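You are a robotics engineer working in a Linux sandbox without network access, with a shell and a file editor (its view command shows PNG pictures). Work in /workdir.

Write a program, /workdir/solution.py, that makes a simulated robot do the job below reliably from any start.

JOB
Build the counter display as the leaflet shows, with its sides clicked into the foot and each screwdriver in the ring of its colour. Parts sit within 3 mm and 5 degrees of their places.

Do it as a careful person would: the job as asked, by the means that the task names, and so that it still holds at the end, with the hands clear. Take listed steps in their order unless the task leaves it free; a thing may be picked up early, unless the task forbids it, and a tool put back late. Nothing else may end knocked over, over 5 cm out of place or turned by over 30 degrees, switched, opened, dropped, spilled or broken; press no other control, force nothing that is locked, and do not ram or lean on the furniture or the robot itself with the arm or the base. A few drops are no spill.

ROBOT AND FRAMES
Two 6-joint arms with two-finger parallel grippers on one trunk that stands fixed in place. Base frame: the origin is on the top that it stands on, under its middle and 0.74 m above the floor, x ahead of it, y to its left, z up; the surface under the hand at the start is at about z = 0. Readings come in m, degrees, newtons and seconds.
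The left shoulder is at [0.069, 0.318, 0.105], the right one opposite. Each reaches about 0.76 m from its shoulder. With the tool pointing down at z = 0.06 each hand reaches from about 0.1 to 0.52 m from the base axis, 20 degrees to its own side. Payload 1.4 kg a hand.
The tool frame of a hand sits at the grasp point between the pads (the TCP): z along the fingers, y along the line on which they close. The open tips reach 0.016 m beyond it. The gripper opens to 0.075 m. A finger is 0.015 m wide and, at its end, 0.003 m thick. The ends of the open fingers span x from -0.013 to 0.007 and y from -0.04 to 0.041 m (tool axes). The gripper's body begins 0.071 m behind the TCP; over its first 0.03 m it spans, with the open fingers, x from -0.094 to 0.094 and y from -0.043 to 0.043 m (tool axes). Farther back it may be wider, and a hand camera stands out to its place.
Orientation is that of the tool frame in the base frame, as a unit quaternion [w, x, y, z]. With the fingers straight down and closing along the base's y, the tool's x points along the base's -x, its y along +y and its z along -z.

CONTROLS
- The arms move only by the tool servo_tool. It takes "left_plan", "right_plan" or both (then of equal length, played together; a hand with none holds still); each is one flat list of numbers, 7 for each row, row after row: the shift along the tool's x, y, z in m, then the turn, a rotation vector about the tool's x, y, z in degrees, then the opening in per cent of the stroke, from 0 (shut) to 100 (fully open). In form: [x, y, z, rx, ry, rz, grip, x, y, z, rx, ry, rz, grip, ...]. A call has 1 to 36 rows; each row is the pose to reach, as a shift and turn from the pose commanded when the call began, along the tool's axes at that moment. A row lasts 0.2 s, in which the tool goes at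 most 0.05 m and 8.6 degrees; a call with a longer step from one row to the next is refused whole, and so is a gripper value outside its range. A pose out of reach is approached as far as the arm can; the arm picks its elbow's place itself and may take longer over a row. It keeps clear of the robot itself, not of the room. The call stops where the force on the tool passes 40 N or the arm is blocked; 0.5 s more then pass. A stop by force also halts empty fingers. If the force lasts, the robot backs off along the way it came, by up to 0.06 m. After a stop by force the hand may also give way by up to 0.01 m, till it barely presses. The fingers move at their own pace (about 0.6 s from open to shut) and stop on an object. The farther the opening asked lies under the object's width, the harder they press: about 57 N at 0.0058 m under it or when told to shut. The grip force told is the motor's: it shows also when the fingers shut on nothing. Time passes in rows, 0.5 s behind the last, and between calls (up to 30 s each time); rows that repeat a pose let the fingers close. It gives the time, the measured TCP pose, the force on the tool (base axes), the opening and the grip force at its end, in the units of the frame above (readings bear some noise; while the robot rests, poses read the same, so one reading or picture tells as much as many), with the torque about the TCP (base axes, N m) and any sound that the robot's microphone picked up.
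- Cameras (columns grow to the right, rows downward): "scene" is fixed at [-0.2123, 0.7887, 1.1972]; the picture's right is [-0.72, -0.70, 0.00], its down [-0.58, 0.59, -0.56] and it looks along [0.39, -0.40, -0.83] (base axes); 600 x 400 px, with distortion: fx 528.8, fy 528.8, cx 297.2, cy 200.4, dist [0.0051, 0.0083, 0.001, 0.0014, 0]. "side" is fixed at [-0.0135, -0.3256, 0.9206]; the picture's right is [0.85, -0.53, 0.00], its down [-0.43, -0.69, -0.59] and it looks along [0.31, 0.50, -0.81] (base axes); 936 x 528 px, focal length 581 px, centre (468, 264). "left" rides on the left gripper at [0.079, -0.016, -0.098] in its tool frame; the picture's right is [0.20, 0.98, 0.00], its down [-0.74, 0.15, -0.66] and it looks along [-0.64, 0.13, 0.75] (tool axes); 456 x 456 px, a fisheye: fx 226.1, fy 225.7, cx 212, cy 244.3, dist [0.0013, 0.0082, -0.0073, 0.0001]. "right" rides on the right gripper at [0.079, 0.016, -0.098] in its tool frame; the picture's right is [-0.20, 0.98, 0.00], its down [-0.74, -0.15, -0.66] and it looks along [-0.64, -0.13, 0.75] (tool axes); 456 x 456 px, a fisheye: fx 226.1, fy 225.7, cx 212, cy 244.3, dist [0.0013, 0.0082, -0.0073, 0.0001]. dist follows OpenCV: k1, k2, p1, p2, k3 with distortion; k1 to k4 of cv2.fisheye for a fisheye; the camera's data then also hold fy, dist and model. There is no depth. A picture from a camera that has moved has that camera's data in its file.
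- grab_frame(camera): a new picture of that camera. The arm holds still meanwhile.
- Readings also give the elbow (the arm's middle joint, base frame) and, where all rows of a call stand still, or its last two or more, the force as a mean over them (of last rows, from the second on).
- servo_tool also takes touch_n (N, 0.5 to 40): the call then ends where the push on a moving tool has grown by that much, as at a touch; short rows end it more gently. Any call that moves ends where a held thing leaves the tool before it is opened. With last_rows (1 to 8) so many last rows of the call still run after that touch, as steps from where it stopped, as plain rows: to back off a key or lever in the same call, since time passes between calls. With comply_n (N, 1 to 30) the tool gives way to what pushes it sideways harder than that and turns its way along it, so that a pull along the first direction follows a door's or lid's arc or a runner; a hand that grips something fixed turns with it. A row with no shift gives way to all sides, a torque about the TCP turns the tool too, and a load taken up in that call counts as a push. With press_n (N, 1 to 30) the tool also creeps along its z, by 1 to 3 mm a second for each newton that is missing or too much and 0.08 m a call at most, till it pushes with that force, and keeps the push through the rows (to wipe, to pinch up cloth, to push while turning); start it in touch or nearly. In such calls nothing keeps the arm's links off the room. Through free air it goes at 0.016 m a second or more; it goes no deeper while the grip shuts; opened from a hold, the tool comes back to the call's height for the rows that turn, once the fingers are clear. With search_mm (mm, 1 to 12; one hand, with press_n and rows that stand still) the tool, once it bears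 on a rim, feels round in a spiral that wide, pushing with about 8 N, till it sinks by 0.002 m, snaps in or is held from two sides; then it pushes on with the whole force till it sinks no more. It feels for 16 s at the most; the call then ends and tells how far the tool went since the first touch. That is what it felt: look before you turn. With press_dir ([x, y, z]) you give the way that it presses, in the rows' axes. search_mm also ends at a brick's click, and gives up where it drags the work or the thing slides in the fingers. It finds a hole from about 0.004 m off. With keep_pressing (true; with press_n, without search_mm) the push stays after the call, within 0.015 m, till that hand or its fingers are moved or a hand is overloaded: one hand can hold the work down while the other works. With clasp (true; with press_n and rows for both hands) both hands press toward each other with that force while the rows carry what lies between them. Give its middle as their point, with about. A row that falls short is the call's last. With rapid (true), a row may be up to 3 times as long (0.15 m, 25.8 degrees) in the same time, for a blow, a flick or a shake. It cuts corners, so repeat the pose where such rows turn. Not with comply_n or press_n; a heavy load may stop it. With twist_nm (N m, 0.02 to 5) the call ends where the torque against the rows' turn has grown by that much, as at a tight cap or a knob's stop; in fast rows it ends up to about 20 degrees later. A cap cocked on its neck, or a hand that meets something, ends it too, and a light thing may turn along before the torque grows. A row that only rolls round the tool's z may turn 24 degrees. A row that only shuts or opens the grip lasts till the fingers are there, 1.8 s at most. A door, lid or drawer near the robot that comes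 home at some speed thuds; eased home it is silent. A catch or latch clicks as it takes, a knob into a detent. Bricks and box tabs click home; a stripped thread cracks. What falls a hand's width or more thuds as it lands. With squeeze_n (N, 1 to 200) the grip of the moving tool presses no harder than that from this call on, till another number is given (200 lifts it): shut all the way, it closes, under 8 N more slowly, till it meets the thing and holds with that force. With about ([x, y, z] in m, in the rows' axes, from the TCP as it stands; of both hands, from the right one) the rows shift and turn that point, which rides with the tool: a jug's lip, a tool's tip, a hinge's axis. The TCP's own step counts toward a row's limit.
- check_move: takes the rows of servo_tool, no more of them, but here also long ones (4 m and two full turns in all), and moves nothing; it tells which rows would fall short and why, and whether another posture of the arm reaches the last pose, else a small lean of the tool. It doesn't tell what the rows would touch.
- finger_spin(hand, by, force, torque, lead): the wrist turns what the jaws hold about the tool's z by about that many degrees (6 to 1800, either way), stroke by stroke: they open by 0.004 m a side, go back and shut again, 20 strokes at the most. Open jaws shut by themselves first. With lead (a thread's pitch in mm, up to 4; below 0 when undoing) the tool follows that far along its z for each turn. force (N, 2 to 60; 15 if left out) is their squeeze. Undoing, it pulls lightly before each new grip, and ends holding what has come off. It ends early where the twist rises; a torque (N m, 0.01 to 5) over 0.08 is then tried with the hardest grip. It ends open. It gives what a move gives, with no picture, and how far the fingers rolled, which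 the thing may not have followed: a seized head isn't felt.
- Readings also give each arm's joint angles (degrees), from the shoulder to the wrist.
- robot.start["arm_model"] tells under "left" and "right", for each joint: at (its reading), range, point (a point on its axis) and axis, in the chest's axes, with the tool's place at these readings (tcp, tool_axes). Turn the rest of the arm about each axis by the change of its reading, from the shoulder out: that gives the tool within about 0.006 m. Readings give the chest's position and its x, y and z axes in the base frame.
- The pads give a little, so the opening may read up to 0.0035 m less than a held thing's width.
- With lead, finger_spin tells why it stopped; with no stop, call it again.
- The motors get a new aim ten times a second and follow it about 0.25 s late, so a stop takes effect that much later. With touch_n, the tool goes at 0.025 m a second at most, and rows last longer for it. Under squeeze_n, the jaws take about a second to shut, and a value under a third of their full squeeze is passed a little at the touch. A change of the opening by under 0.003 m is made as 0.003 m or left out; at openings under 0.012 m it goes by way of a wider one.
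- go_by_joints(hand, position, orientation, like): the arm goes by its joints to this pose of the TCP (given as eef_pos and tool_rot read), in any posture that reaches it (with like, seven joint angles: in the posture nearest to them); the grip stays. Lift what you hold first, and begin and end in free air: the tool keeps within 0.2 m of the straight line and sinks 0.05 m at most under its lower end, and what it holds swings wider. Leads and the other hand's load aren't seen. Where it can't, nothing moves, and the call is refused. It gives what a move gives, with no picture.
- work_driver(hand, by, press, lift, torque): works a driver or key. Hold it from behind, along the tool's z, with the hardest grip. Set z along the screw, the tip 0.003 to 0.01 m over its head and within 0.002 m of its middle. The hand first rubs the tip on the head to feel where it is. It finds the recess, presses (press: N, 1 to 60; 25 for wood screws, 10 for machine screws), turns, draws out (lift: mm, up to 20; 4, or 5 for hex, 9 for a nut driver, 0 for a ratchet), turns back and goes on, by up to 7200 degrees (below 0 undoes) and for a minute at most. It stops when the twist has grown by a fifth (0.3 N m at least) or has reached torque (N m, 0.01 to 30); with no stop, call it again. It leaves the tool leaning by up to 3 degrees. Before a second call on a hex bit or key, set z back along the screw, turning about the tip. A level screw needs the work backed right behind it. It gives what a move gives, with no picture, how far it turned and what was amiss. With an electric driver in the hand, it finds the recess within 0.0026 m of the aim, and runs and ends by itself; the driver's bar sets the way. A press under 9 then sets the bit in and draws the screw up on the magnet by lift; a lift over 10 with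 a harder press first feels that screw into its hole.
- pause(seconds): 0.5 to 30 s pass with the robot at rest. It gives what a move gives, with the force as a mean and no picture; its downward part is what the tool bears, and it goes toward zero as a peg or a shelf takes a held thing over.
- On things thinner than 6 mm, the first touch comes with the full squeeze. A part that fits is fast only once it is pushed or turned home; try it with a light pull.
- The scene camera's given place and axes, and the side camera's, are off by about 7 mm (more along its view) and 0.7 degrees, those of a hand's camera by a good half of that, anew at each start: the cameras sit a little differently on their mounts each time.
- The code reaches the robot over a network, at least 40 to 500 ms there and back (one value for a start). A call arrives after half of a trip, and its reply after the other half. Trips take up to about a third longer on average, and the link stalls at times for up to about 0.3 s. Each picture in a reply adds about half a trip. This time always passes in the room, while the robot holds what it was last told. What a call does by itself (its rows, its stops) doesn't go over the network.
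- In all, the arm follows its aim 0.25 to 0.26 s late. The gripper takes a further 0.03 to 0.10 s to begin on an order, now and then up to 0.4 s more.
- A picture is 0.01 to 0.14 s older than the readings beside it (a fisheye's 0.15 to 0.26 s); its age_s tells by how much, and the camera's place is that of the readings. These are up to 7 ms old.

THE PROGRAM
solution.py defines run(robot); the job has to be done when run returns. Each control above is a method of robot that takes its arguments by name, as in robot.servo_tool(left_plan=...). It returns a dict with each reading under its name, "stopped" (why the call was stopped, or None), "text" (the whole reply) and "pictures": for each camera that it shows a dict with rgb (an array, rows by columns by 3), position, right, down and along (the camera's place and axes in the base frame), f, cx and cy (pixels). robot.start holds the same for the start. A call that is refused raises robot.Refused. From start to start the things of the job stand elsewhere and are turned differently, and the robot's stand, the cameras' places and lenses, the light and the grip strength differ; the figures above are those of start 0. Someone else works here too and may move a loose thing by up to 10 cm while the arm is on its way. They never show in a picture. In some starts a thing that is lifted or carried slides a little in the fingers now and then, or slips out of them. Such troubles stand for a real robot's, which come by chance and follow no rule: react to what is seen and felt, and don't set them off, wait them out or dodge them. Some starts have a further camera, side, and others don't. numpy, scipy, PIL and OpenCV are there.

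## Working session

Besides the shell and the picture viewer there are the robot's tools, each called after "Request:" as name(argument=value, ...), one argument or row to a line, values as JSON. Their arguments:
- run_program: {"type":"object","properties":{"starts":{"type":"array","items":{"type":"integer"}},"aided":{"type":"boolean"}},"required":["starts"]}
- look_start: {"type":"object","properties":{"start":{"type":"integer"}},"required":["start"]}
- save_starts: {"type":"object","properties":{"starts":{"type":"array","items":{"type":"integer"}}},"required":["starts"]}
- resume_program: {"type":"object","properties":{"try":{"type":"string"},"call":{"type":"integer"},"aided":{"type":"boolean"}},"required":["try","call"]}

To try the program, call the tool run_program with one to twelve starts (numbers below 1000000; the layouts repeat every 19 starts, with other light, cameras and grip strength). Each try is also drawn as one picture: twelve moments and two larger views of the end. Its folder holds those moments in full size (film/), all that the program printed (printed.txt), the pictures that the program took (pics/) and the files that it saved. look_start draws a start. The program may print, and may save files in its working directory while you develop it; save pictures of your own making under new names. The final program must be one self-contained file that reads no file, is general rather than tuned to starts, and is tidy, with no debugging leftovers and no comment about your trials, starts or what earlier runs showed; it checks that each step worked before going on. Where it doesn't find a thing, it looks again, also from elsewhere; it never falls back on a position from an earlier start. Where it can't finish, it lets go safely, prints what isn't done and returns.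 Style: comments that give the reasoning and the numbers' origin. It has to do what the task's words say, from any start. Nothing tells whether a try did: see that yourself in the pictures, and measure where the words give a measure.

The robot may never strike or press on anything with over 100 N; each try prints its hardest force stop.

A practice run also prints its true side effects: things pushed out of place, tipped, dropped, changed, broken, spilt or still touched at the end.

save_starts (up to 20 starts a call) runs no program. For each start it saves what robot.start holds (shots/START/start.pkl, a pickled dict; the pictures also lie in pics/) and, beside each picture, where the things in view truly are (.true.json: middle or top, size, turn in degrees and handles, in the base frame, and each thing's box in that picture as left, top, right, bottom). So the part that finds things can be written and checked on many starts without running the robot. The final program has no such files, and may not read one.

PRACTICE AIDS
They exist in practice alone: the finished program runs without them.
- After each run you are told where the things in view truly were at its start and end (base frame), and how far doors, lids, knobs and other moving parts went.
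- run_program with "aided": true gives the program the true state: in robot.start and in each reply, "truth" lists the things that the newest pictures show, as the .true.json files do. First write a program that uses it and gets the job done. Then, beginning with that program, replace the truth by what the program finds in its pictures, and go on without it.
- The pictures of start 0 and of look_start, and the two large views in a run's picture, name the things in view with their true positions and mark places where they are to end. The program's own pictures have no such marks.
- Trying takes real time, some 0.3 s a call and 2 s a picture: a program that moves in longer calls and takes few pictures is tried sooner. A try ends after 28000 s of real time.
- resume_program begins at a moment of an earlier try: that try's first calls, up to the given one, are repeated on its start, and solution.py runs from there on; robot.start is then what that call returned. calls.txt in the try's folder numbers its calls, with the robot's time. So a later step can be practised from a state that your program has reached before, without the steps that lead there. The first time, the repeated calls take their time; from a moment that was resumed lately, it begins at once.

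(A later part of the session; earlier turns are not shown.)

View /workdir/v/a.png

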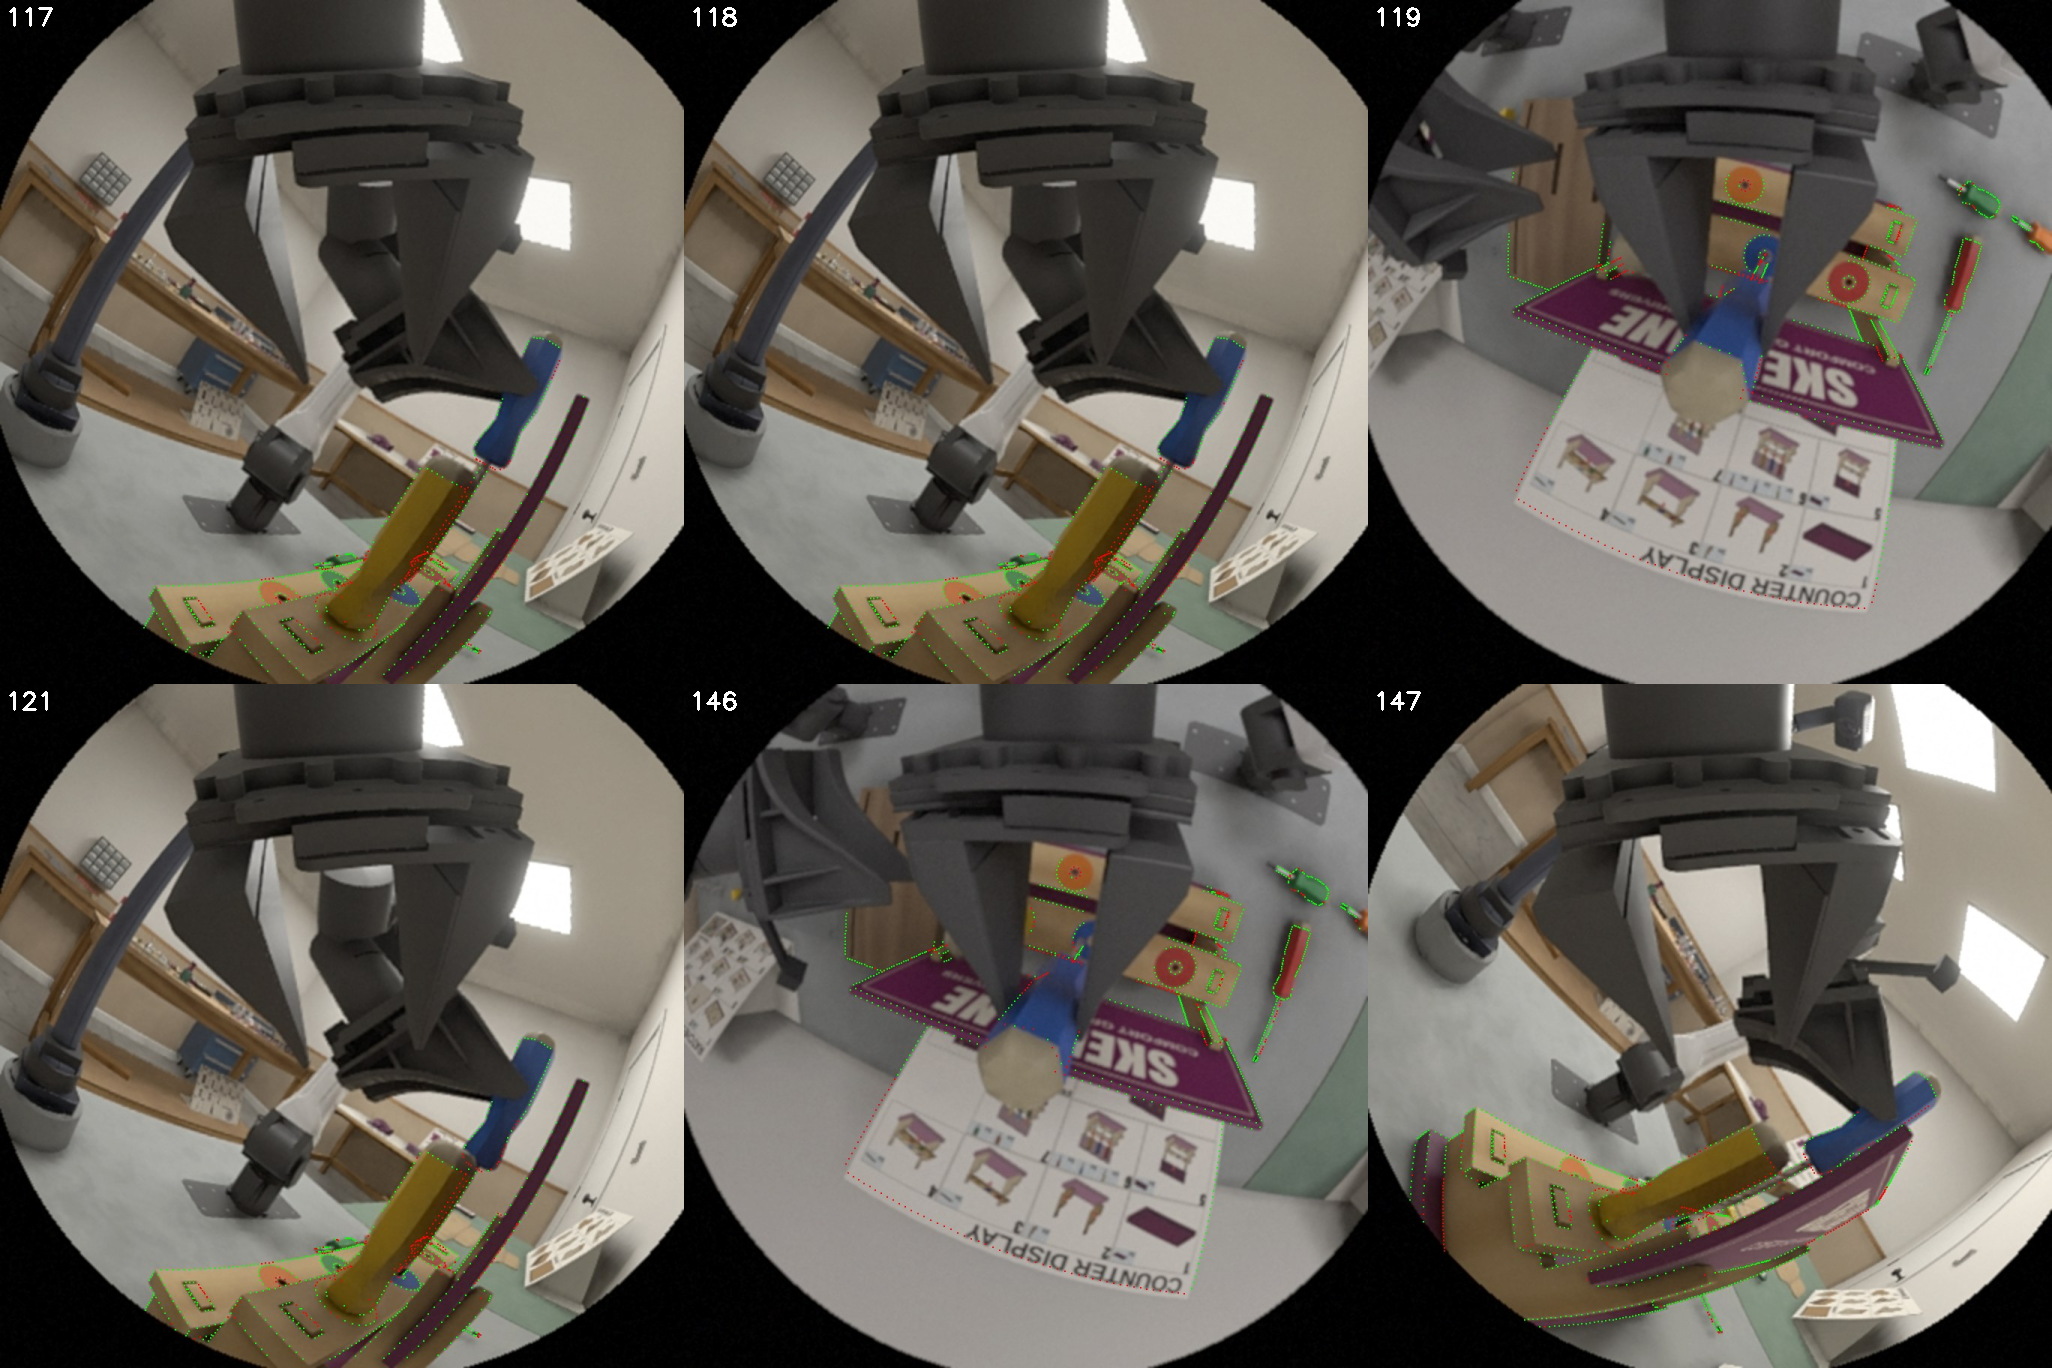

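```bash
cd /workdir; wc -l src/*; cat dev/build.sh; cat src/a_geometry.py
```

```text
   181 src/a_geometry.py
   269 src/b_shapes.py
   627 src/c_vision.py
   137 src/d_planner.py
   186 src/e_robot.py
   320 src/f_grasps.py
   202 src/g_handling.py
   401 src/h_job.py
  2323 total
#!/bin/bash
# usage: build.sh [main.py]  -> solution.py with debug hooks; no argument: final
cd /workdir
python3 - "$@" <<'P'
import glob,sys
s='\n\n'.join(open(f).read() for f in sorted(glob.glob('src/*.py')))
if len(sys.argv)>1: s+=open('dev/debug.py').read()+'\n'+open(sys.argv[1]).read()
exec(compile(s,'solution.py','exec'),{});open('solution.py','w').write(s)
P
import contextlib
import itertools

import cv2
import numpy as np
from scipy.spatial.transform import Rotation

MM = 0.001
HANDS = ("left", "right")


class Trouble(Exception):
    """A step did not work out; the text says what was seen or felt."""


# ---------------------------------------------------------------------------------------------
# Poses (4 x 4, m and degrees; most helpers also take stacks of them)
# ---------------------------------------------------------------------------------------------

def turn(axis, degrees):
    """Pose that turns about axis 0, 1 or 2."""
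    angle = np.radians(degrees)
    i, j = (axis + 1) % 3, (axis + 2) % 3
    out = np.zeros(np.shape(angle) + (4, 4))
    out[..., 3, 3] = out[..., axis, axis] = 1
    out[..., i, i] = out[..., j, j] = np.cos(angle)
    out[..., j, i] = np.sin(angle)
    out[..., i, j] = -np.sin(angle)
    return out


def shift(x=0.0, y=0.0, z=0.0):
    offset = np.stack(np.broadcast_arrays(x, y, z), -1)
    out = np.zeros(offset.shape[:-1] + (4, 4)) + np.eye(4)
    out[..., :3, 3] = offset
    return out


def inverse(pose):
    return np.linalg.inv(pose)


def carry(pose, points):
    """The points (n x 3) moved by the pose or by each pose of a stack."""
    return np.asarray(points, float) @ np.swapaxes(pose[..., :3, :3], -1, -2) + (
        pose[..., None, :3, 3] if np.ndim(points) > 1 else pose[..., :3, 3])


def from_step(step):
    """Pose from six numbers: shift (m) and rotation vector (rad)."""
    step = np.asarray(step, float)
    out = shift(step[..., 0], step[..., 1], step[..., 2])
    out[..., :3, :3] = Rotation.from_rotvec(step[..., 3:]).as_matrix()
    return out


def to_step(pose):
    return np.concatenate([pose[..., :3, 3], Rotation.from_matrix(pose[..., :3, :3]).as_rotvec()], -1)


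def gap(a, b):
    """How far two poses lie apart: m and degrees."""
    step = to_step(inverse(a) @ b)
    return np.linalg.norm(step[..., :3], axis=-1), np.degrees(np.linalg.norm(step[..., 3:], axis=-1))


def between(a, b, shares):
    """Poses on the straight way from a to b."""
    return a @ from_step(np.multiply.outer(shares, to_step(inverse(a) @ b)))


def adjoint(pose):
    """Takes a small step (see from_step) in the pose's own axes to one in the outer axes."""
    out = np.zeros((6, 6))
    out[:3, :3] = out[3:, 3:] = pose[:3, :3]
    out[:3, 3:] = np.cross(pose[:3, 3], pose[:3, :3].T).T
    return out


def spread(mm, degrees):
    """Standard deviations of a step; each argument is one number or three."""
    return np.r_[np.broadcast_to(mm, 3) * MM, np.radians(np.broadcast_to(degrees, 3))]


def heading(direction):
    return np.degrees(np.arctan2(direction[..., 1], direction[..., 0]))


def wrap(degrees):
    return (degrees + 180) % 360 - 180


def unit(vectors):
    return vectors / np.maximum(np.linalg.norm(vectors, axis=-1, keepdims=True), 1e-12)


def ramp(x, zero, one):
    return np.clip((x - zero) / (one - zero), 0, 1)


def box_distance(local, half):
    beyond = np.abs(local) - half
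    return np.linalg.norm(np.maximum(beyond, 0), axis=-1) + np.minimum(beyond.max(-1), 0)


def grid(*axes):
    """All combinations of the given values, one flat array for each argument."""
    return [a.ravel() for a in np.meshgrid(*axes, indexing="ij")]


# ---------------------------------------------------------------------------------------------
# Kinematics. Lengths and ranges are those of robot.start["arm_model"] with its joints put upright.
# Joints: base yaw, shoulder, elbow, wrist pitch, wrist yaw, roll, in the same sense for both arms.
# ---------------------------------------------------------------------------------------------

SHOULDER_OUT, UPPER_ARM, FOREARM, FOREARM_RISE, WRIST = 0.02, 0.264, 0.245, 0.06, 0.074
WRIST_TO_TCP = shift(0.044, 0, 0.1663)
DOWN = turn(1, 180)
JOINT_LOW = np.array([-148.0, -88, 2, -88, -88, -118])
JOINT_HIGH = np.array([148.0, 118, 175, 88, 88, 118])


def link_poses(base, q):
    """Poses of turret, upper arm, forearm, wrist and tool."""
    turret = base @ turn(2, q[..., 0])
    upper = turret @ shift(SHOULDER_OUT) @ turn(1, q[..., 1])
    fore = upper @ shift(z=UPPER_ARM) @ turn(1, q[..., 2] - 90)
    wrist = fore @ shift(FOREARM, 0, FOREARM_RISE) @ turn(1, q[..., 3] - 90)
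    tool = wrist @ shift(z=-WRIST) @ turn(0, -q[..., 4]) @ DOWN @ turn(2, q[..., 5]) @ WRIST_TO_TCP
    return turret, upper, fore, wrist, tool


def joint_axes(base, q):
    """The steps of the tool in base axes (see from_step) for one radian of each joint: 6 x 6."""
    turret, upper, fore, wrist, tool = link_poses(base, q)
    centre = wrist @ shift(z=-WRIST)
    frames = [(turret, 2, 1), (upper, 1, 1), (fore, 1, 1), (wrist, 1, 1), (centre, 0, -1),
              (tool @ inverse(WRIST_TO_TCP), 2, 1)]
    return np.stack([sign * adjoint(frame)[:, 3 + axis] for frame, axis, sign in frames], 1)


def weight_torques(q):
    """Rough torques (N m) of the arm's own weight on its joints; only their trend matters."""
    shoulder, fore, pitch = np.radians(np.moveaxis(np.cumsum(q[..., 1:4], -1), -1, 0))
    yaw, roll = np.radians(q[..., 4]), np.radians(q[..., 5])
    on_pitch = np.sin(pitch) * (0.8 + 0.45 * np.cos(yaw))
    on_elbow = on_pitch + 4.0 * np.sin(fore) - 1.1 * np.cos(fore)
    return np.stack([0 * yaw, on_elbow + 7.2 * np.sin(shoulder), on_elbow, on_pitch, 0.45 * np.cos(pitch) * np.sin(yaw),
                     -0.07 * np.sin(pitch) * np.sin(roll)], -1)


def solve_joints(base, tool):
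    """Joint angles (elbow up) for a tool pose, and the degrees left to the nearest limit."""
    tool = inverse(base) @ tool
    centre = (tool @ inverse(WRIST_TO_TCP))[..., :3, 3]
    yaw = heading(centre)
    along = (turn(2, -yaw) @ tool)[..., :3, 2]
    wrist_yaw = -np.degrees(np.arcsin(np.clip(along[..., 1], -1, 1)))
    pitch = (np.arctan2(along[..., 0], along[..., 2]) + 0.5) % (2 * np.pi) - 0.5
    radius = np.hypot(centre[..., 0], centre[..., 1])
    out = radius - SHOULDER_OUT - WRIST * np.sin(pitch)
    up = centre[..., 2] - WRIST * np.cos(pitch)
    fore = np.hypot(FOREARM, FOREARM_RISE)
    cosine = (out ** 2 + up ** 2 - UPPER_ARM ** 2 - fore ** 2) / (2 * UPPER_ARM * fore)
    bend = np.arccos(np.clip(cosine, -1, 1))
    shoulder = np.degrees(np.arctan2(out, up) - np.arctan2(fore * np.sin(bend), UPPER_ARM + fore * np.cos(bend)))
    elbow = np.degrees(bend + np.arctan2(FOREARM_RISE, FOREARM))
    pitch = np.degrees(pitch)
    rest = inverse(turn(2, yaw) @ turn(1, pitch - 180) @ turn(0, -wrist_yaw) @ DOWN) @ tool
    q = np.stack([yaw, shoulder, elbow, pitch - shoulder - elbow, wrist_yaw, heading(rest[..., :3, 0])], -1)
    return q, np.where(cosine < 1, joint_room(q), -1.0)


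def joint_room(q):
    """Degrees to the nearest limit. Postures near the singular ones (elbow stretched, wrist turned
    square, wrist over the base axis) count as limits: small tool moves need wide joint moves there."""
    room = np.minimum(q - JOINT_LOW, JOINT_HIGH - q).min(-1)
    shoulder, fore, pitch = np.radians(np.moveaxis(np.cumsum(q[..., 1:4], -1), -1, 0))
    radius = (SHOULDER_OUT + UPPER_ARM * np.sin(shoulder) + FOREARM * np.sin(fore)
              - FOREARM_RISE * np.cos(fore) + WRIST * np.sin(pitch))
    return np.minimum.reduce([room, (q[..., 2] - 25) / 2, 78 - np.abs(q[..., 4]), (radius - 0.09) * 300])
```

```bash
cd /workdir; cat src/c_vision.py
```

```text
# ---------------------------------------------------------------------------------------------
# Pictures
# ---------------------------------------------------------------------------------------------

# ln(red / green) and ln(blue / green) of each material once the table is made grey, the share of
# that which is left where the surface shines, and the scatter.
COLOURS = {PURPLE: (0.95, 0.62, 0.4, 0.16), WOOD: (0.27, -0.45, 0.65, 0.1), RED: (1.4, -0.3, 0.55, 0.2),
           BLUE: (-0.55, 0.72, 0.5, 0.17), YELLOW: (0.25, -1.8, 0.47, 0.17), GREEN: (-0.9, -0.68, 0.55, 0.18),
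           ORANGE: (0.75, -0.85, 0.7, 0.13), PAPER: (0.05, -0.08, 0.0, 0.1)}


def chroma(rgb):
    logs = np.log(rgb + 3)   # the 3 counts keep the grain of dark pixels from looking like colour
    return logs[..., ::2] - logs[..., 1:2]


def sample(image, pixels):
    """Interpolated values at pixels (rows x columns x 2)."""
    return cv2.remap(image, pixels.astype(np.float32), None, cv2.INTER_LINEAR, borderMode=cv2.BORDER_REPLICATE)


def hidden(eye, points, boxes):
    """Which points lie behind one of the boxes (a stack of poses, and half sizes)."""
    poses, half = boxes
    local = inverse(poses)
    start = carry(local, eye)[:, None].astype(np.float32)
    way = carry(local, points).astype(np.float32) - start
    way[way == 0] = 1e-9
    middle, reach = -start / way, np.abs(half[:, None].astype(np.float32) / way)
    enter, leave = (middle - reach).max(-1), (middle + reach).min(-1)
    return ((enter < leave) & (enter < 1) & (enter > 0)).any(0)


class Picture:
    def __init__(self, camera, data):
        self.camera, self.data = camera, data
        self.fisheye = data.get("model") == "fisheye"
        self.rgb = data["rgb"].astype(np.float32)
        self.tones = np.sqrt(self.rgb)   # evens out the grain between light and dark
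        self.maps = {}

    def pixels(self, local):
        """Where points in the camera's axes are drawn."""
        data, k = self.data, self.data.get("dist", np.zeros(5))
        x, y, z = np.moveaxis(local, -1, 0)
        if self.fisheye:
            radius = np.hypot(x, y) + 1e-12
            angle = np.minimum(np.arctan2(radius, z), 1.4)
            scale = angle * np.polyval([*k[3::-1], 1], angle * angle) / radius
            x, y = x * scale, y * scale
        else:
            x, y = np.clip([x, y] / np.maximum(z, 1e-3), -2, 2)
            square = x * x + y * y
            scale = np.polyval([k[4], k[1], k[0], 1], square)
            x, y = (x * scale + 2 * k[2] * x * y + k[3] * (square + 2 * x * x),
                    y * scale + 2 * k[3] * x * y + k[2] * (square + 2 * y * y))
        return np.stack([data["f"] * x + data["cx"], data.get("fy", data["f"]) * y + data["cy"]], -1)

    def within(self, pixels, margin=3):
        size = np.array(self.rgb.shape[1::-1])
        inside = ((pixels > margin) & (pixels < size - 1 - margin)).all(-1)
        if self.fisheye:   # the corners beyond the lens's circle are black
            inside &= np.linalg.norm(pixels - size / 2, axis=-1) < 0.52 * size[0] - margin
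        return inside

    def balance(self, eye):
        """Takes the colour cast off: the table, gathered over this camera's pictures, is grey."""
        table = np.stack(grid(np.arange(0.05, 0.5, 0.02), np.arange(-0.4, 0.5, 0.02), 0.0), -1)
        pixels = self.pixels(carry(inverse(eye), table))
        smooth = cv2.GaussianBlur(self.rgb, (0, 0), 0.6)
        seen = sample(smooth, pixels[None])[0][self.within(pixels)]
        greys = chroma(seen)[(np.abs(chroma(seen)).max(-1) < 0.25) & (seen.min(-1) > 55)]
        self.camera.greys = np.vstack([self.camera.greys, greys])[:3000]
        self.chroma = chroma(smooth) - np.median(self.camera.greys, 0).astype(np.float32)
        self.light = smooth.max(-1)

    def likeness(self, colour):
        """How well each pixel fits the material: 0 to 1."""
        if colour not in self.maps:
            grey = ramp(np.abs(self.chroma).max(-1), 0.45, 0.25)
            if colour == BLACK:
                value = grey * ramp(self.light, 90, 60)
            elif colour == STEEL:
                value = grey
            else:
                a, b, faded, scatter = COLOURS[colour]
                share = np.clip(self.chroma @ np.float32([a, b]) / (a * a + b * b), faded, 1.3)
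                miss = np.hypot(self.chroma[..., 0] - share * a, self.chroma[..., 1] - share * b)
                value = ramp(miss, 1.6 * scatter, 0.7 * scatter)
                if colour == PAPER:
                    value = value * ramp(self.light / np.median(self.light[self.light > 55]), 1.05, 1.3)
            self.maps[colour] = value.astype(np.float32)
        return self.maps[colour]

    def probe(self, shape, poses, eye, boxes):
        """For each pose of a stack: how much of the shape's colours the picture shows (-1 to 1),
        and the share of its probes that are in view."""
        pixels = self.pixels(carry(inverse(eye) @ poses, shape.probes[:, :3]))
        seen = self.within(pixels) & (sample(self.blocked(eye, boxes), pixels) < 0.5)
        total, share = np.zeros((2, len(poses)))
        colours, signs = shape.probes[:, 3:].T
        wanted = np.unique(colours[signs > 0])
        for colour in wanted:
            values = sample(self.likeness(int(colour)), pixels)
            inner, outer = (colours == colour) & (signs > 0), (colours == colour) & (signs < 0)
            total += ((2 * values - 1) * seen)[:, inner].mean(1)
            share += seen[:, inner].mean(1)
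            if outer.any():
                total -= (values * seen)[:, outer].mean(1)
        return total / len(wanted), share / len(wanted)

    def blocked(self, eye, boxes):
        """A mask of what the arms cover."""
        if "arms" not in self.maps:
            mask = np.zeros(self.rgb.shape[:2], np.float32)
            spread = np.stack(grid(*[np.linspace(-1, 1, 4)] * 3), -1)
            for pose, half in zip(*boxes):
                local = carry(inverse(eye) @ pose, spread * half)
                if (local[:, 2] > 0.02).sum() > 8:
                    cv2.fillConvexPoly(mask, cv2.convexHull(self.pixels(local[local[:, 2] > 0.02]).astype(np.int32)), 1)
            self.maps["arms"] = mask
        return self.maps["arms"]

    def trace(self, pixels, normals, reach, colours, kinds):
        """Looks along each normal, `reach` pixels either way, for the edge that is expected there.
        Gives how far out it lies and how clear it is (0 to 1)."""
        steps = np.arange(-np.ceil(reach.max()) - 3, np.ceil(reach.max()) + 3.1, 0.5)
        lines = pixels[:, None] + steps[:, None] * normals[:, None]
        along = (normals[:, ::-1] * [1, -1])[:, None]
        tones = sum(sample(self.tones, lines + k * along) for k in (-0.8, 0, 0.8)) / 3
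        change = cv2.GaussianBlur(tones[:, 2:] - tones[:, :-2], (5, 1), 1.0)[:, 4:-4]
        contrast = np.linalg.norm(change, axis=-1)
        like = np.zeros(lines.shape[:2], np.float32)
        for colour in np.unique(colours):
            like[colours == colour] = sample(self.likeness(int(colour)), lines[colours == colour])
        inner = np.maximum(like[:, 2:-8], like[:, :-10] * 0.8)
        outer = np.minimum(like[:, 8:-2], like[:, 10:])
        kind, darker = kinds[:, None], change.sum(-1) < 0
        fits = np.select([kind == RIM, kind == OPENING, colours[:, None] == STEEL],
                         [0.7 * np.maximum(inner, outer) * (0.4 + 0.6 * np.minimum(inner, outer)), inner * darker, 0.7],
                         inner * (1 - 0.55 * outer))
        peak = np.zeros_like(fits, bool)
        peak[:, 1:-1] = (contrast[:, 1:-1] >= contrast[:, :-2]) & (contrast[:, 1:-1] > contrast[:, 2:])
        steps = steps[5:-5]
        clear = peak * fits * ramp(contrast, 0.12, 0.4) * (0.6 + 0.4 * ramp(contrast, 0.4, 2.0))
        clear = clear * (np.abs(steps) <= reach[:, None])
        best = np.clip((clear * np.exp(-0.7 * (steps / reach[:, None]) ** 2)).argmax(1), 1, len(steps) - 2)
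        rows = np.arange(len(best))
        before, at, after = (contrast[rows, best + k] for k in (-1, 0, 1))
        fine = np.clip(0.5 * (before - after) / np.minimum(before - 2 * at + after, -1e-6), -0.5, 0.5)
        return steps[best] + 0.5 * fine, clear[rows, best]


# ---------------------------------------------------------------------------------------------
# What is known of the room. One Kalman filter holds the things, the cameras and the arms' own
# errors, so that each picture of any thing also tells where the hand truly is.
# ---------------------------------------------------------------------------------------------

SLOP = spread(1.2, 0.3)   # how far a hand lies from where the model of its arm's errors puts it


class Node:
    """A camera or a thing: its pose in its parent's axes (or the base's), known only roughly."""

    def __init__(self, world, name, parent=None, pose=None, shape=None, sigma=np.zeros(6)):
        self.world, self.name, self.parent, self.pose, self.shape = world, name, parent, pose, shape
        self.span = world.allot(self, sigma)
        self.greys = np.zeros((1, 2))
        self.lost = None   # where it last was, while it is missing
        self.tried = []    # the arms and holds with which it was reached for

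    def place(self):
        own = self.pose @ from_step(self.world.trial[self.span][:6])
        return self.parent.place() @ own if self.parent else own

    def slope(self):
        """The node's step in base axes for each of the filter's unknowns."""
        out = self.parent.slope() if self.parent else np.zeros((6, len(self.world.trial)))
        out[:, self.span] += adjoint(self.place())
        return out

    def commit(self):
        if self.pose is not None:
            self.pose = self.pose @ from_step(self.world.trial[self.span][:6])

    def loosen(self, sigma, about=np.eye(4)):
        """Allows for an unseen move about a frame given in the node's axes."""
        span, root = slice(self.span.start, self.span.start + 6), adjoint(about) * sigma
        self.world.cover[span, span] += root @ root.T

    def reset(self, parent, pose, sigma):
        self.parent, self.pose, self.lost = parent, pose, None
        self.world.cover[self.span] = self.world.cover[:, self.span] = 0
        self.loosen(sigma)

    def attach(self, parent):
        """Gives the node another parent; its place and what is known of it stay."""
        place, change = self.place(), np.eye(len(self.world.trial))
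        change[self.span] = adjoint(inverse(place)) @ (self.slope() - (parent.slope() if parent else 0))
        self.world.cover = change @ self.world.cover @ change.T
        self.parent, self.pose = parent, inverse(parent.place()) @ place if parent else place

    def turn_over(self, symmetry):
        """Swaps the pose for one that looks the same."""
        change = np.eye(len(self.world.trial))
        change[self.span, self.span] = adjoint(inverse(symmetry))
        self.pose, self.world.cover = self.pose @ symmetry, change @ self.world.cover @ change.T

    def settle(self, stance, sigma):
        """Takes it as measured that the thing rests in this stance: at that height and level."""
        self.attach(None)
        world, frame = self.world, self.place() @ inverse(stance)
        level = shift(*frame[:2, 3]) @ turn(2, heading(frame[:3, 0]))
        rows = (adjoint(inverse(level)) @ self.slope())[2:5] / sigma[2:5, None]
        gain = np.linalg.solve(rows @ world.cover @ rows.T + np.eye(3), rows @ world.cover).T
        world.trial = -gain @ (to_step(inverse(level) @ frame)[2:5] / sigma[2:5])
        world.commit(world.cover - gain @ rows @ world.cover)

    def lose(self, fallen=False):
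        """Marks the thing as missing. Unless it has fallen, its old place stays out of bounds."""
        self.lost = self.place()
        if fallen:
            self.parent = self.pose = None

    def distance(self, points):
        """How far each point lies from the thing's boxes."""
        local = carry(inverse(self.place()), points)[..., None, :] - self.shape.boxes[:, 0]
        return box_distance(local, self.shape.boxes[:, 1]).min(-1)

    def pose_in(self, ancestor):
        return np.eye(4) if self is ancestor else self.parent.pose_in(ancestor) @ self.pose

    def root(self):
        return self.parent.root() if self.parent else self

    def rides(self, other):
        return self is other or (self.parent is not None and self.parent.rides(other))


class Arm(Node):
    """The tool's true pose. Behind a small leftover step (the node's own pose), the unknowns are
    each joint's zero error, each joint's sag per N m, and a step of the whole arm."""

    def __init__(self, world, hand, start):
        sigma = np.r_[SLOP, np.radians([1, 1, 1, 3, 3, 3]), np.radians([0, 0.1, 0.2, 0.6, 0.6, 0.6]), spread(5, 0.5)]
        super().__init__(world, hand, None, np.eye(4), None, sigma)
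        self.errors = np.r_[np.zeros(6), np.radians([0, 0.05, 0.15, 0.4, 0.6, 0.6]), np.zeros(6)]
        self.base = shift(0.06, 0.3 if hand == "left" else -0.3, 0.1051)
        # Pointing down, the tips are off by millimetres though the angles are off by degrees: the
        # arm's step largely undoes the zero errors there.
        usual = self.base @ shift(0.3, 0, -0.05) @ DOWN
        axes, tie = joint_axes(self.base, solve_joints(self.base, usual)[0]), np.eye(len(sigma))
        tie[18:21, 6:12] = -(axes[:3] + np.cross(axes[3:].T, usual[:3, 3]).T)
        world.cover[self.span, self.span] = (tie * sigma) @ (tie * sigma).T
        self.read_joints = None
        self.note(start)
        self.aim = self.read
        # Only the mount is taken from a picture's data: its place and the tool's reading are about
        # 1 mm apart, so mixing the two would spoil every aim.
        self.camera = Node(world, hand, self, inverse(self.read) @ camera_pose(start["pictures"][hand]), sigma=spread(3, 0.3))

    def note(self, reply):
        """Takes a new reading. The farther the joints went, the less of the leftover step stays."""
        w, x, y, z = reply[self.name + "_tool_rot"]
        self.read, self.width = shift(*reply[self.name + "_eef_pos"]), reply[self.name + "_width"]
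        self.read[:3, :3] = Rotation.from_quat([x, y, z, w]).as_matrix()
        joints = solve_joints(self.base, self.read)[0]
        if self.read_joints is not None:
            self.slacken(np.exp(-np.linalg.norm(joints - self.read_joints) / 40))
        self.read_joints = joints

    def slacken(self, keep):
        own = slice(self.span.start, self.span.start + 6)
        self.pose = from_step(keep * to_step(self.pose))
        self.world.cover[own] *= keep
        self.world.cover[:, own] *= keep
        self.loosen(SLOP * np.sqrt(1 - keep ** 2))

    def truth(self, read_joints):
        """The arm's true base and joint angles for read ones."""
        zero, sag, step = (self.errors + self.world.trial[self.span][6:]).reshape(3, 6)
        return self.base @ from_step(step), read_joints + np.degrees(zero + sag * weight_torques(read_joints))
< truncated lines 283-363 >
... axes."""
        points = carry(self.thing.place(), self.points)
        local = carry(inverse(eye), points)
        pixels = self.picture.pixels(local)
        moved = self.picture.pixels(local + 1e-5 * eye[:3, None, :3])
        gradient = ((moved - pixels) * self.normals).sum(-1).T / 1e-5
        return pixels, np.c_[gradient, np.cross(points, gradient)]

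    def measure(self, eye, cover, limit):
        pixels, rows = self.project(eye)
        self.reach = np.clip(2.5 * np.sqrt(((rows @ cover) * rows).sum(1) + 0.6), 2, limit)
        offsets, self.clear = self.picture.trace(pixels, self.normals, self.reach, self.colours, self.kinds)
        self.found = pixels + offsets[:, None] * self.normals
        self.support = (self.worth * (np.abs(offsets) < 1.2) * (self.clear > 0.2)).sum() / self.worth.sum()

    def equations(self, eye):
        """Six equations of unit noise for the thing's step against the camera."""
        pixels, rows = self.project(eye)
        miss = ((self.found - pixels) * self.normals).sum(1)
        noise = self.reach / 4
        weights = self.worth * self.clear / (noise ** 2 + miss ** 2)
        weights = weights / (1 + (weights * noise ** 2).sum() / 150)   # errors of the shape don't average out
        reduced = np.linalg.qr(np.vstack([np.c_[rows, miss] * np.sqrt(weights)[:, None], np.zeros((7, 7))]), "r")
        return reduced[:6, :6], reduced[:6, 6]


def borne_out(sights, thing):
    """The support (see Sight) for a thing together with all that stands on it."""
    own = [sight for sight in sights if sight.thing.rides(thing)]
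    return sum(sight.support * sight.worth.sum() for sight in own) / (sum(sight.worth.sum() for sight in own) + 1e-9)


class World:
    def __init__(self, start):
        self.nodes, self.trial, self.cover = [], np.zeros(0), np.zeros((0, 0))
        self.rng = np.random.default_rng(0)
        self.breadth = (0.0, 0.0)   # the y of the job's outermost things
        self.arms = {hand: Arm(self, hand, start) for hand in HANDS}
        # The fixed cameras are off by about 7 mm, more along their view, and 0.7 degrees.
        self.cameras = {name: self.arms[name].camera if name in HANDS else
                        Node(self, name, None, camera_pose(data), sigma=spread((6, 6, 10), 0.6))
                        for name, data in start["pictures"].items()}
        shapes = {"foot": foot_shape(), "rest": rest_shape(), "leaflet": leaflet_shape(), "sign": sign_shape()}
        shapes.update(dict.fromkeys(("first side", "second side"), side_shape()))
        shapes.update({name: rail_shape(rings) for name, rings in RINGS.items()})
        shapes.update({name: driver_shape(colour, colour in RINGS["two-hole rail"]) for name, colour in DRIVERS.items()})
        self.things = {name: Node(self, name, shape=shape) for name, shape in shapes.items()}

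    def allot(self, node, sigma):
        span = slice(len(self.trial), len(self.trial) + len(sigma))
        self.nodes.append(node)
        self.trial = np.zeros(span.stop)
        self.cover = np.pad(self.cover, (0, len(sigma)))
        self.cover[span, span] = np.diag(sigma ** 2)
        return span

    def known(self):
        return [thing for thing in self.things.values() if thing.root().pose is not None]

    def boxes(self):
        return gather([(thing.place(), thing.shape.boxes, thing.shape.shrink) for thing in self.known()])

    def arm_boxes(self):
        return join(*(arm.boxes() for arm in self.arms.values()))

    def picture(self, name, data):
        picture = Picture(self.cameras[name], data)
        picture.balance(picture.camera.place())
        return picture

    def commit(self, cover):
        for node in self.nodes:
            node.commit()
        self.trial, self.cover = np.zeros(len(self.trial)), (cover + cover.T) / 2

    def save(self):
        return [dict(vars(node)) for node in self.nodes], self.cover.copy()

    def restore(self, saved):
        for node, fields in zip(self.nodes, saved[0]):
            vars(node).update(fields)
        self.trial, self.cover = np.zeros(len(self.trial)), saved[1].copy()

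    def sights(self, picture, things):
        eye = picture.camera.place()
        boxes = join(self.arm_boxes(), self.boxes()) if things else None
        sights = [Sight(picture, thing, thing.shape, eye, boxes) for thing in things]
        return [sight for sight in sights if sight.worth.sum() > 6]

    def fit(self, picture, choose, limits):
        """Moves the trial state till the edges agree, with ever shorter searches. `choose` gives the
        sights for the present state. Gives them and the new covariance; commit makes both last."""
        camera, cover, sights = picture.camera, self.cover, []
        for k, limit in enumerate(limits):
            sights = choose() if k % 2 == 0 else sights
            if not sights:
                break
            slopes = [sight.thing.slope() - camera.slope() for sight in sights]
            eye = camera.place()
            for sight, slope in zip(sights, slopes):
                sight.measure(eye, slope @ (0.5 ** (2 * k) * self.cover + cover) @ slope.T / (1 + (k == 0)), limit)
            for _ in range(2):
                eye = camera.place()
                rows, misses = zip(*(sight.equations(eye) for sight in sights))
                rows = np.vstack([row @ slope for row, slope in zip(rows, slopes)])
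                gain = np.linalg.solve(rows @ self.cover @ rows.T + np.eye(len(rows)), rows @ self.cover).T
                self.trial = gain @ (np.concatenate(misses) + rows @ self.trial)
            cover = self.cover - gain @ rows @ self.cover
        return sights, cover

    def fit_fingers(self, picture):
        """The open fingers show how the camera sits on the hand."""
        arm = picture.camera.parent
        shape = finger_shape(arm.width)
        _, cover = self.fit(picture, lambda: [Sight(picture, arm, shape, picture.camera.place(), None)],
                            (14, 9, 6, 4, 3, 2, 2))
        self.commit(cover)

    def blur(self, picture, things):
        """By about how many pixels the things as a whole may be off in the picture."""
        eye = picture.camera.place()
        middle = np.mean([thing.place()[:3, 3] for thing in things], 0)
        slope = adjoint(shift(*-middle)) @ (np.mean([thing.slope() for thing in things], 0) - picture.camera.slope())
        off = np.sqrt(np.trace(slope[:3] @ self.cover @ slope[:3].T))
        return picture.data["f"] * off / max(np.linalg.norm(middle - eye[:3, 3]), 0.2)

    def aim(self, picture, things):
        """Where edges could be mixed up, first tries many poses of the camera against the things' colours."""
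        camera, boxes = picture.camera, self.arm_boxes()
        places = [thing.place() for thing in things]
        slope = adjoint(inverse(camera.place())) @ (camera.slope() - np.mean([t.slope() for t in things], 0))
        prior = slope @ self.cover @ slope.T + np.diag(spread(0.1, 0.01) ** 2)
        eye, mean, cover = camera.place(), np.zeros(6), 2 * prior
        for count in (1500, 500, 300, 300):
            steps = self.rng.multivariate_normal(mean, cover, count, method="cholesky")
            change = eye @ inverse(eye @ from_step(steps))
            score = -0.01 * (steps @ np.linalg.inv(prior) * steps).sum(1)
            for thing, place in zip(things, places):
                value, seen = picture.probe(thing.shape, change @ place, eye, boxes)
                score += value + seen
            best = steps[np.argsort(-score)[:15]]
            mean, cover = best.mean(0), np.cov(best.T) + 0.1 * cover
        self.trial = self.cover @ slope.T @ np.linalg.solve(prior, mean)

    def guess(self, picture, shape, stance, low, high):
        """Where on the table, between two corners, the picture's colours fit a shape that rests in
        this stance. Gives the best few poses with their scores."""
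        eye, boxes, rng = picture.camera.place(), self.arm_boxes(), self.rng
        inner = shape.probes[shape.probes[:, 4] > 0]
        places = []
        for probe in rng.choice(inner, 12):
            point = carry(stance, probe[:3])
            spots = np.c_[rng.uniform(np.subtract(low, 0.1), np.add(high, 0.1), (30000, 2)), np.full(30000, point[2])]
            pixels = picture.pixels(carry(inverse(eye), spots))
            spots = spots[picture.within(pixels) & (sample(picture.likeness(int(probe[3])), pixels[None])[0] > 0.5)]
            if len(spots):
                yaws = rng.uniform(-180, 180, 900)
                places.append(np.c_[(rng.choice(spots, 900) - carry(turn(2, yaws), point))[:, :2], yaws])
        if not places:
            return []

        def poses(rows):
            return shift(rows[:, 0], rows[:, 1]) @ turn(2, rows[:, 2]) @ stance

        def score(rows):
            value, seen = picture.probe(shape, poses(rows), eye, boxes)
            return np.where(((rows[:, :2] > low) & (rows[:, :2] < high)).all(1), value / (seen + 0.25), -1)

        places = np.vstack(places)
        scores, starts = score(places), []
        for _ in range(12):
            starts.append(places[scores.argmax()])
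            apart = places - starts[-1]
            scores[(np.hypot(*apart[:, :2].T) < 0.025) & (np.abs(wrap(apart[:, 2])) < 20)] = -2
        best = np.array(starts)
        for scale in (1, 0.6, 0.35, 0.2):
            tries = best[:, None] + rng.normal(size=(len(best), 100, 3)) * np.multiply([0.009, 0.009, 6], scale)
            order = np.argsort(-score(tries.reshape(-1, 3)).reshape(len(best), -1), 1)[:, :5, None]
            best = np.take_along_axis(tries, order, 1).mean(1)
        scores, found = score(best), []
        for k in np.argsort(-scores):
            if scores[k] > max(0.25, 0.75 * scores.max()) and all(
                    np.hypot(*(best[k] - best[j])[:2]) > 0.008 or abs(wrap(best[k, 2] - best[j, 2])) > 8 for j in found):
                found.append(k)
        return [(poses(best[[k]])[0], scores[k]) for k in found[:4]]

    def members(self, thing):
        return [other for other in self.things.values() if other.rides(thing)]

    def colours(self, picture, thing, place):
        """A shape with the probes of a thing and of all that stands on it, less those that they
        would hide from each other at about this place."""
        members, shape = self.members(thing), Shape()
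        if len(members) == 1:
            return thing.shape
        eye = carry(inverse(place), picture.camera.place()[:3, 3])
        for member in members:
            probes = member.shape.probes
            points = carry(member.pose_in(thing), probes[:, :3])
            others = gather([(other.pose_in(thing), other.shape.boxes, 0) for other in members if other is not member])
            # Where a colour must not be, what stands behind counts as well.
            clear = ~hidden(eye, points + (points - eye) * (probes[:, 4:] < 0), others)
            shape.probes = np.vstack([shape.probes, np.c_[points, probes[:, 3:]][clear]])
        return shape

    def find(self, picture, thing, low, high, mark=0):
        """Looks for a thing that rests on the table or in the rest. It counts as found where its
        colours fit and most of its edges are there. Gives the new mark, if that beats the old one."""
        camera, before, members = picture.camera, self.save(), self.members(thing)
        best, last = before, shift(*camera.place()[:2, 3]) if thing.pose is None else thing.place()
        reversible = thing.name == "foot" or (thing.name == "rest" and self.things["sign"] not in members)
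        for stance, sigma in thing.shape.stances:
            for pose, score in self.guess(picture, self.colours(picture, thing, last), stance, low, high):
                if self.taken(thing, pose):
                    continue
                if reversible and pose[:3, 0] @ last[:3, 0] < 0:   # it looks alike from both ends
                    pose = pose @ turn(2, 180)
                # The guess shares the camera's error, which may be far more than its own.
                thing.reset(camera, inverse(camera.place()) @ pose, np.zeros(6))
                thing.loosen(spread((5, 5, 10), (3, 3, 4)), inverse(stance))
                thing.settle(stance, sigma)
                sights, cover = self.fit(picture, lambda: self.sights(picture, members), (8, 6, 4, 3, 2, 2))
                self.commit(cover)
                support = borne_out(sights, thing)
                if support > thing.shape.proof - 0.1 * (len(members) > 1):
                    new = score + support * (0.5 + 0.5 * max(sight.share for sight in sights))
                    best, mark = (self.save(), new) if new > mark else (best, mark)
                self.restore(before)
        self.restore(best)
        return mark

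    def find_near(self, picture, thing, sights):
        """Checks whether a thing on the table fits better somewhere near by, where someone may have put it."""
        place = thing.place()
        value, seen = picture.probe(self.colours(picture, thing, place), place[None], picture.camera.place(), self.arm_boxes())
        share = max((sight.share for sight in sights if sight.thing.rides(thing)), default=0)
        mark = max(value[0] / (seen[0] + 0.25) + borne_out(sights, thing) * (0.5 + 0.5 * share) + 0.2, 0.9)
        return self.find(picture, thing, place[:2, 3] - 0.14, place[:2, 3] + 0.14, mark) > mark

    def refit(self, picture, thing, sigma, about=np.eye(4)):
        """For a thing that may have moved farther than its edges are searched for: starts from many
        poses and keeps the one that the picture bears out best. Gives its support."""
        before = self.save()
        best, mark, support = before, 0, 0
        for k in range(14):
            thing.pose = thing.pose @ about @ from_step(self.rng.normal(size=6) * sigma * min(k / 5, 1.3)) @ inverse(about)
            thing.loosen(sigma / 2, about)
            sights, cover = self.fit(picture, lambda: self.sights(picture, [thing]), (10, 7, 5, 3, 2, 2))
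            self.commit(cover)
            if sights and sights[0].support ** 3 * sights[0].worth.sum() > 1.1 * mark:
                best, mark, support = self.save(), sights[0].support ** 3 * sights[0].worth.sum(), sights[0].support
            self.restore(before)
        self.restore(best if support > 0.55 else before)
        return support

    def taken(self, thing, pose):
        """Whether the thing would lie inside another one there."""
        middle = carry(pose, thing.shape.boxes[:, 0].mean(0))
        return any(other.distance(middle) < 0.003 for other in self.known() if not other.rides(thing))

    def fill_rest(self):
        """Puts the panels where they stand at first. They make the rest easier to find, and tell its ends apart."""
        for name, pose in IN_REST.items():
            part = self.things[name]
            part.reset(self.things["rest"], pose, np.maximum(part.shape.stances[0][1], spread(0.7, 0.4)))
```

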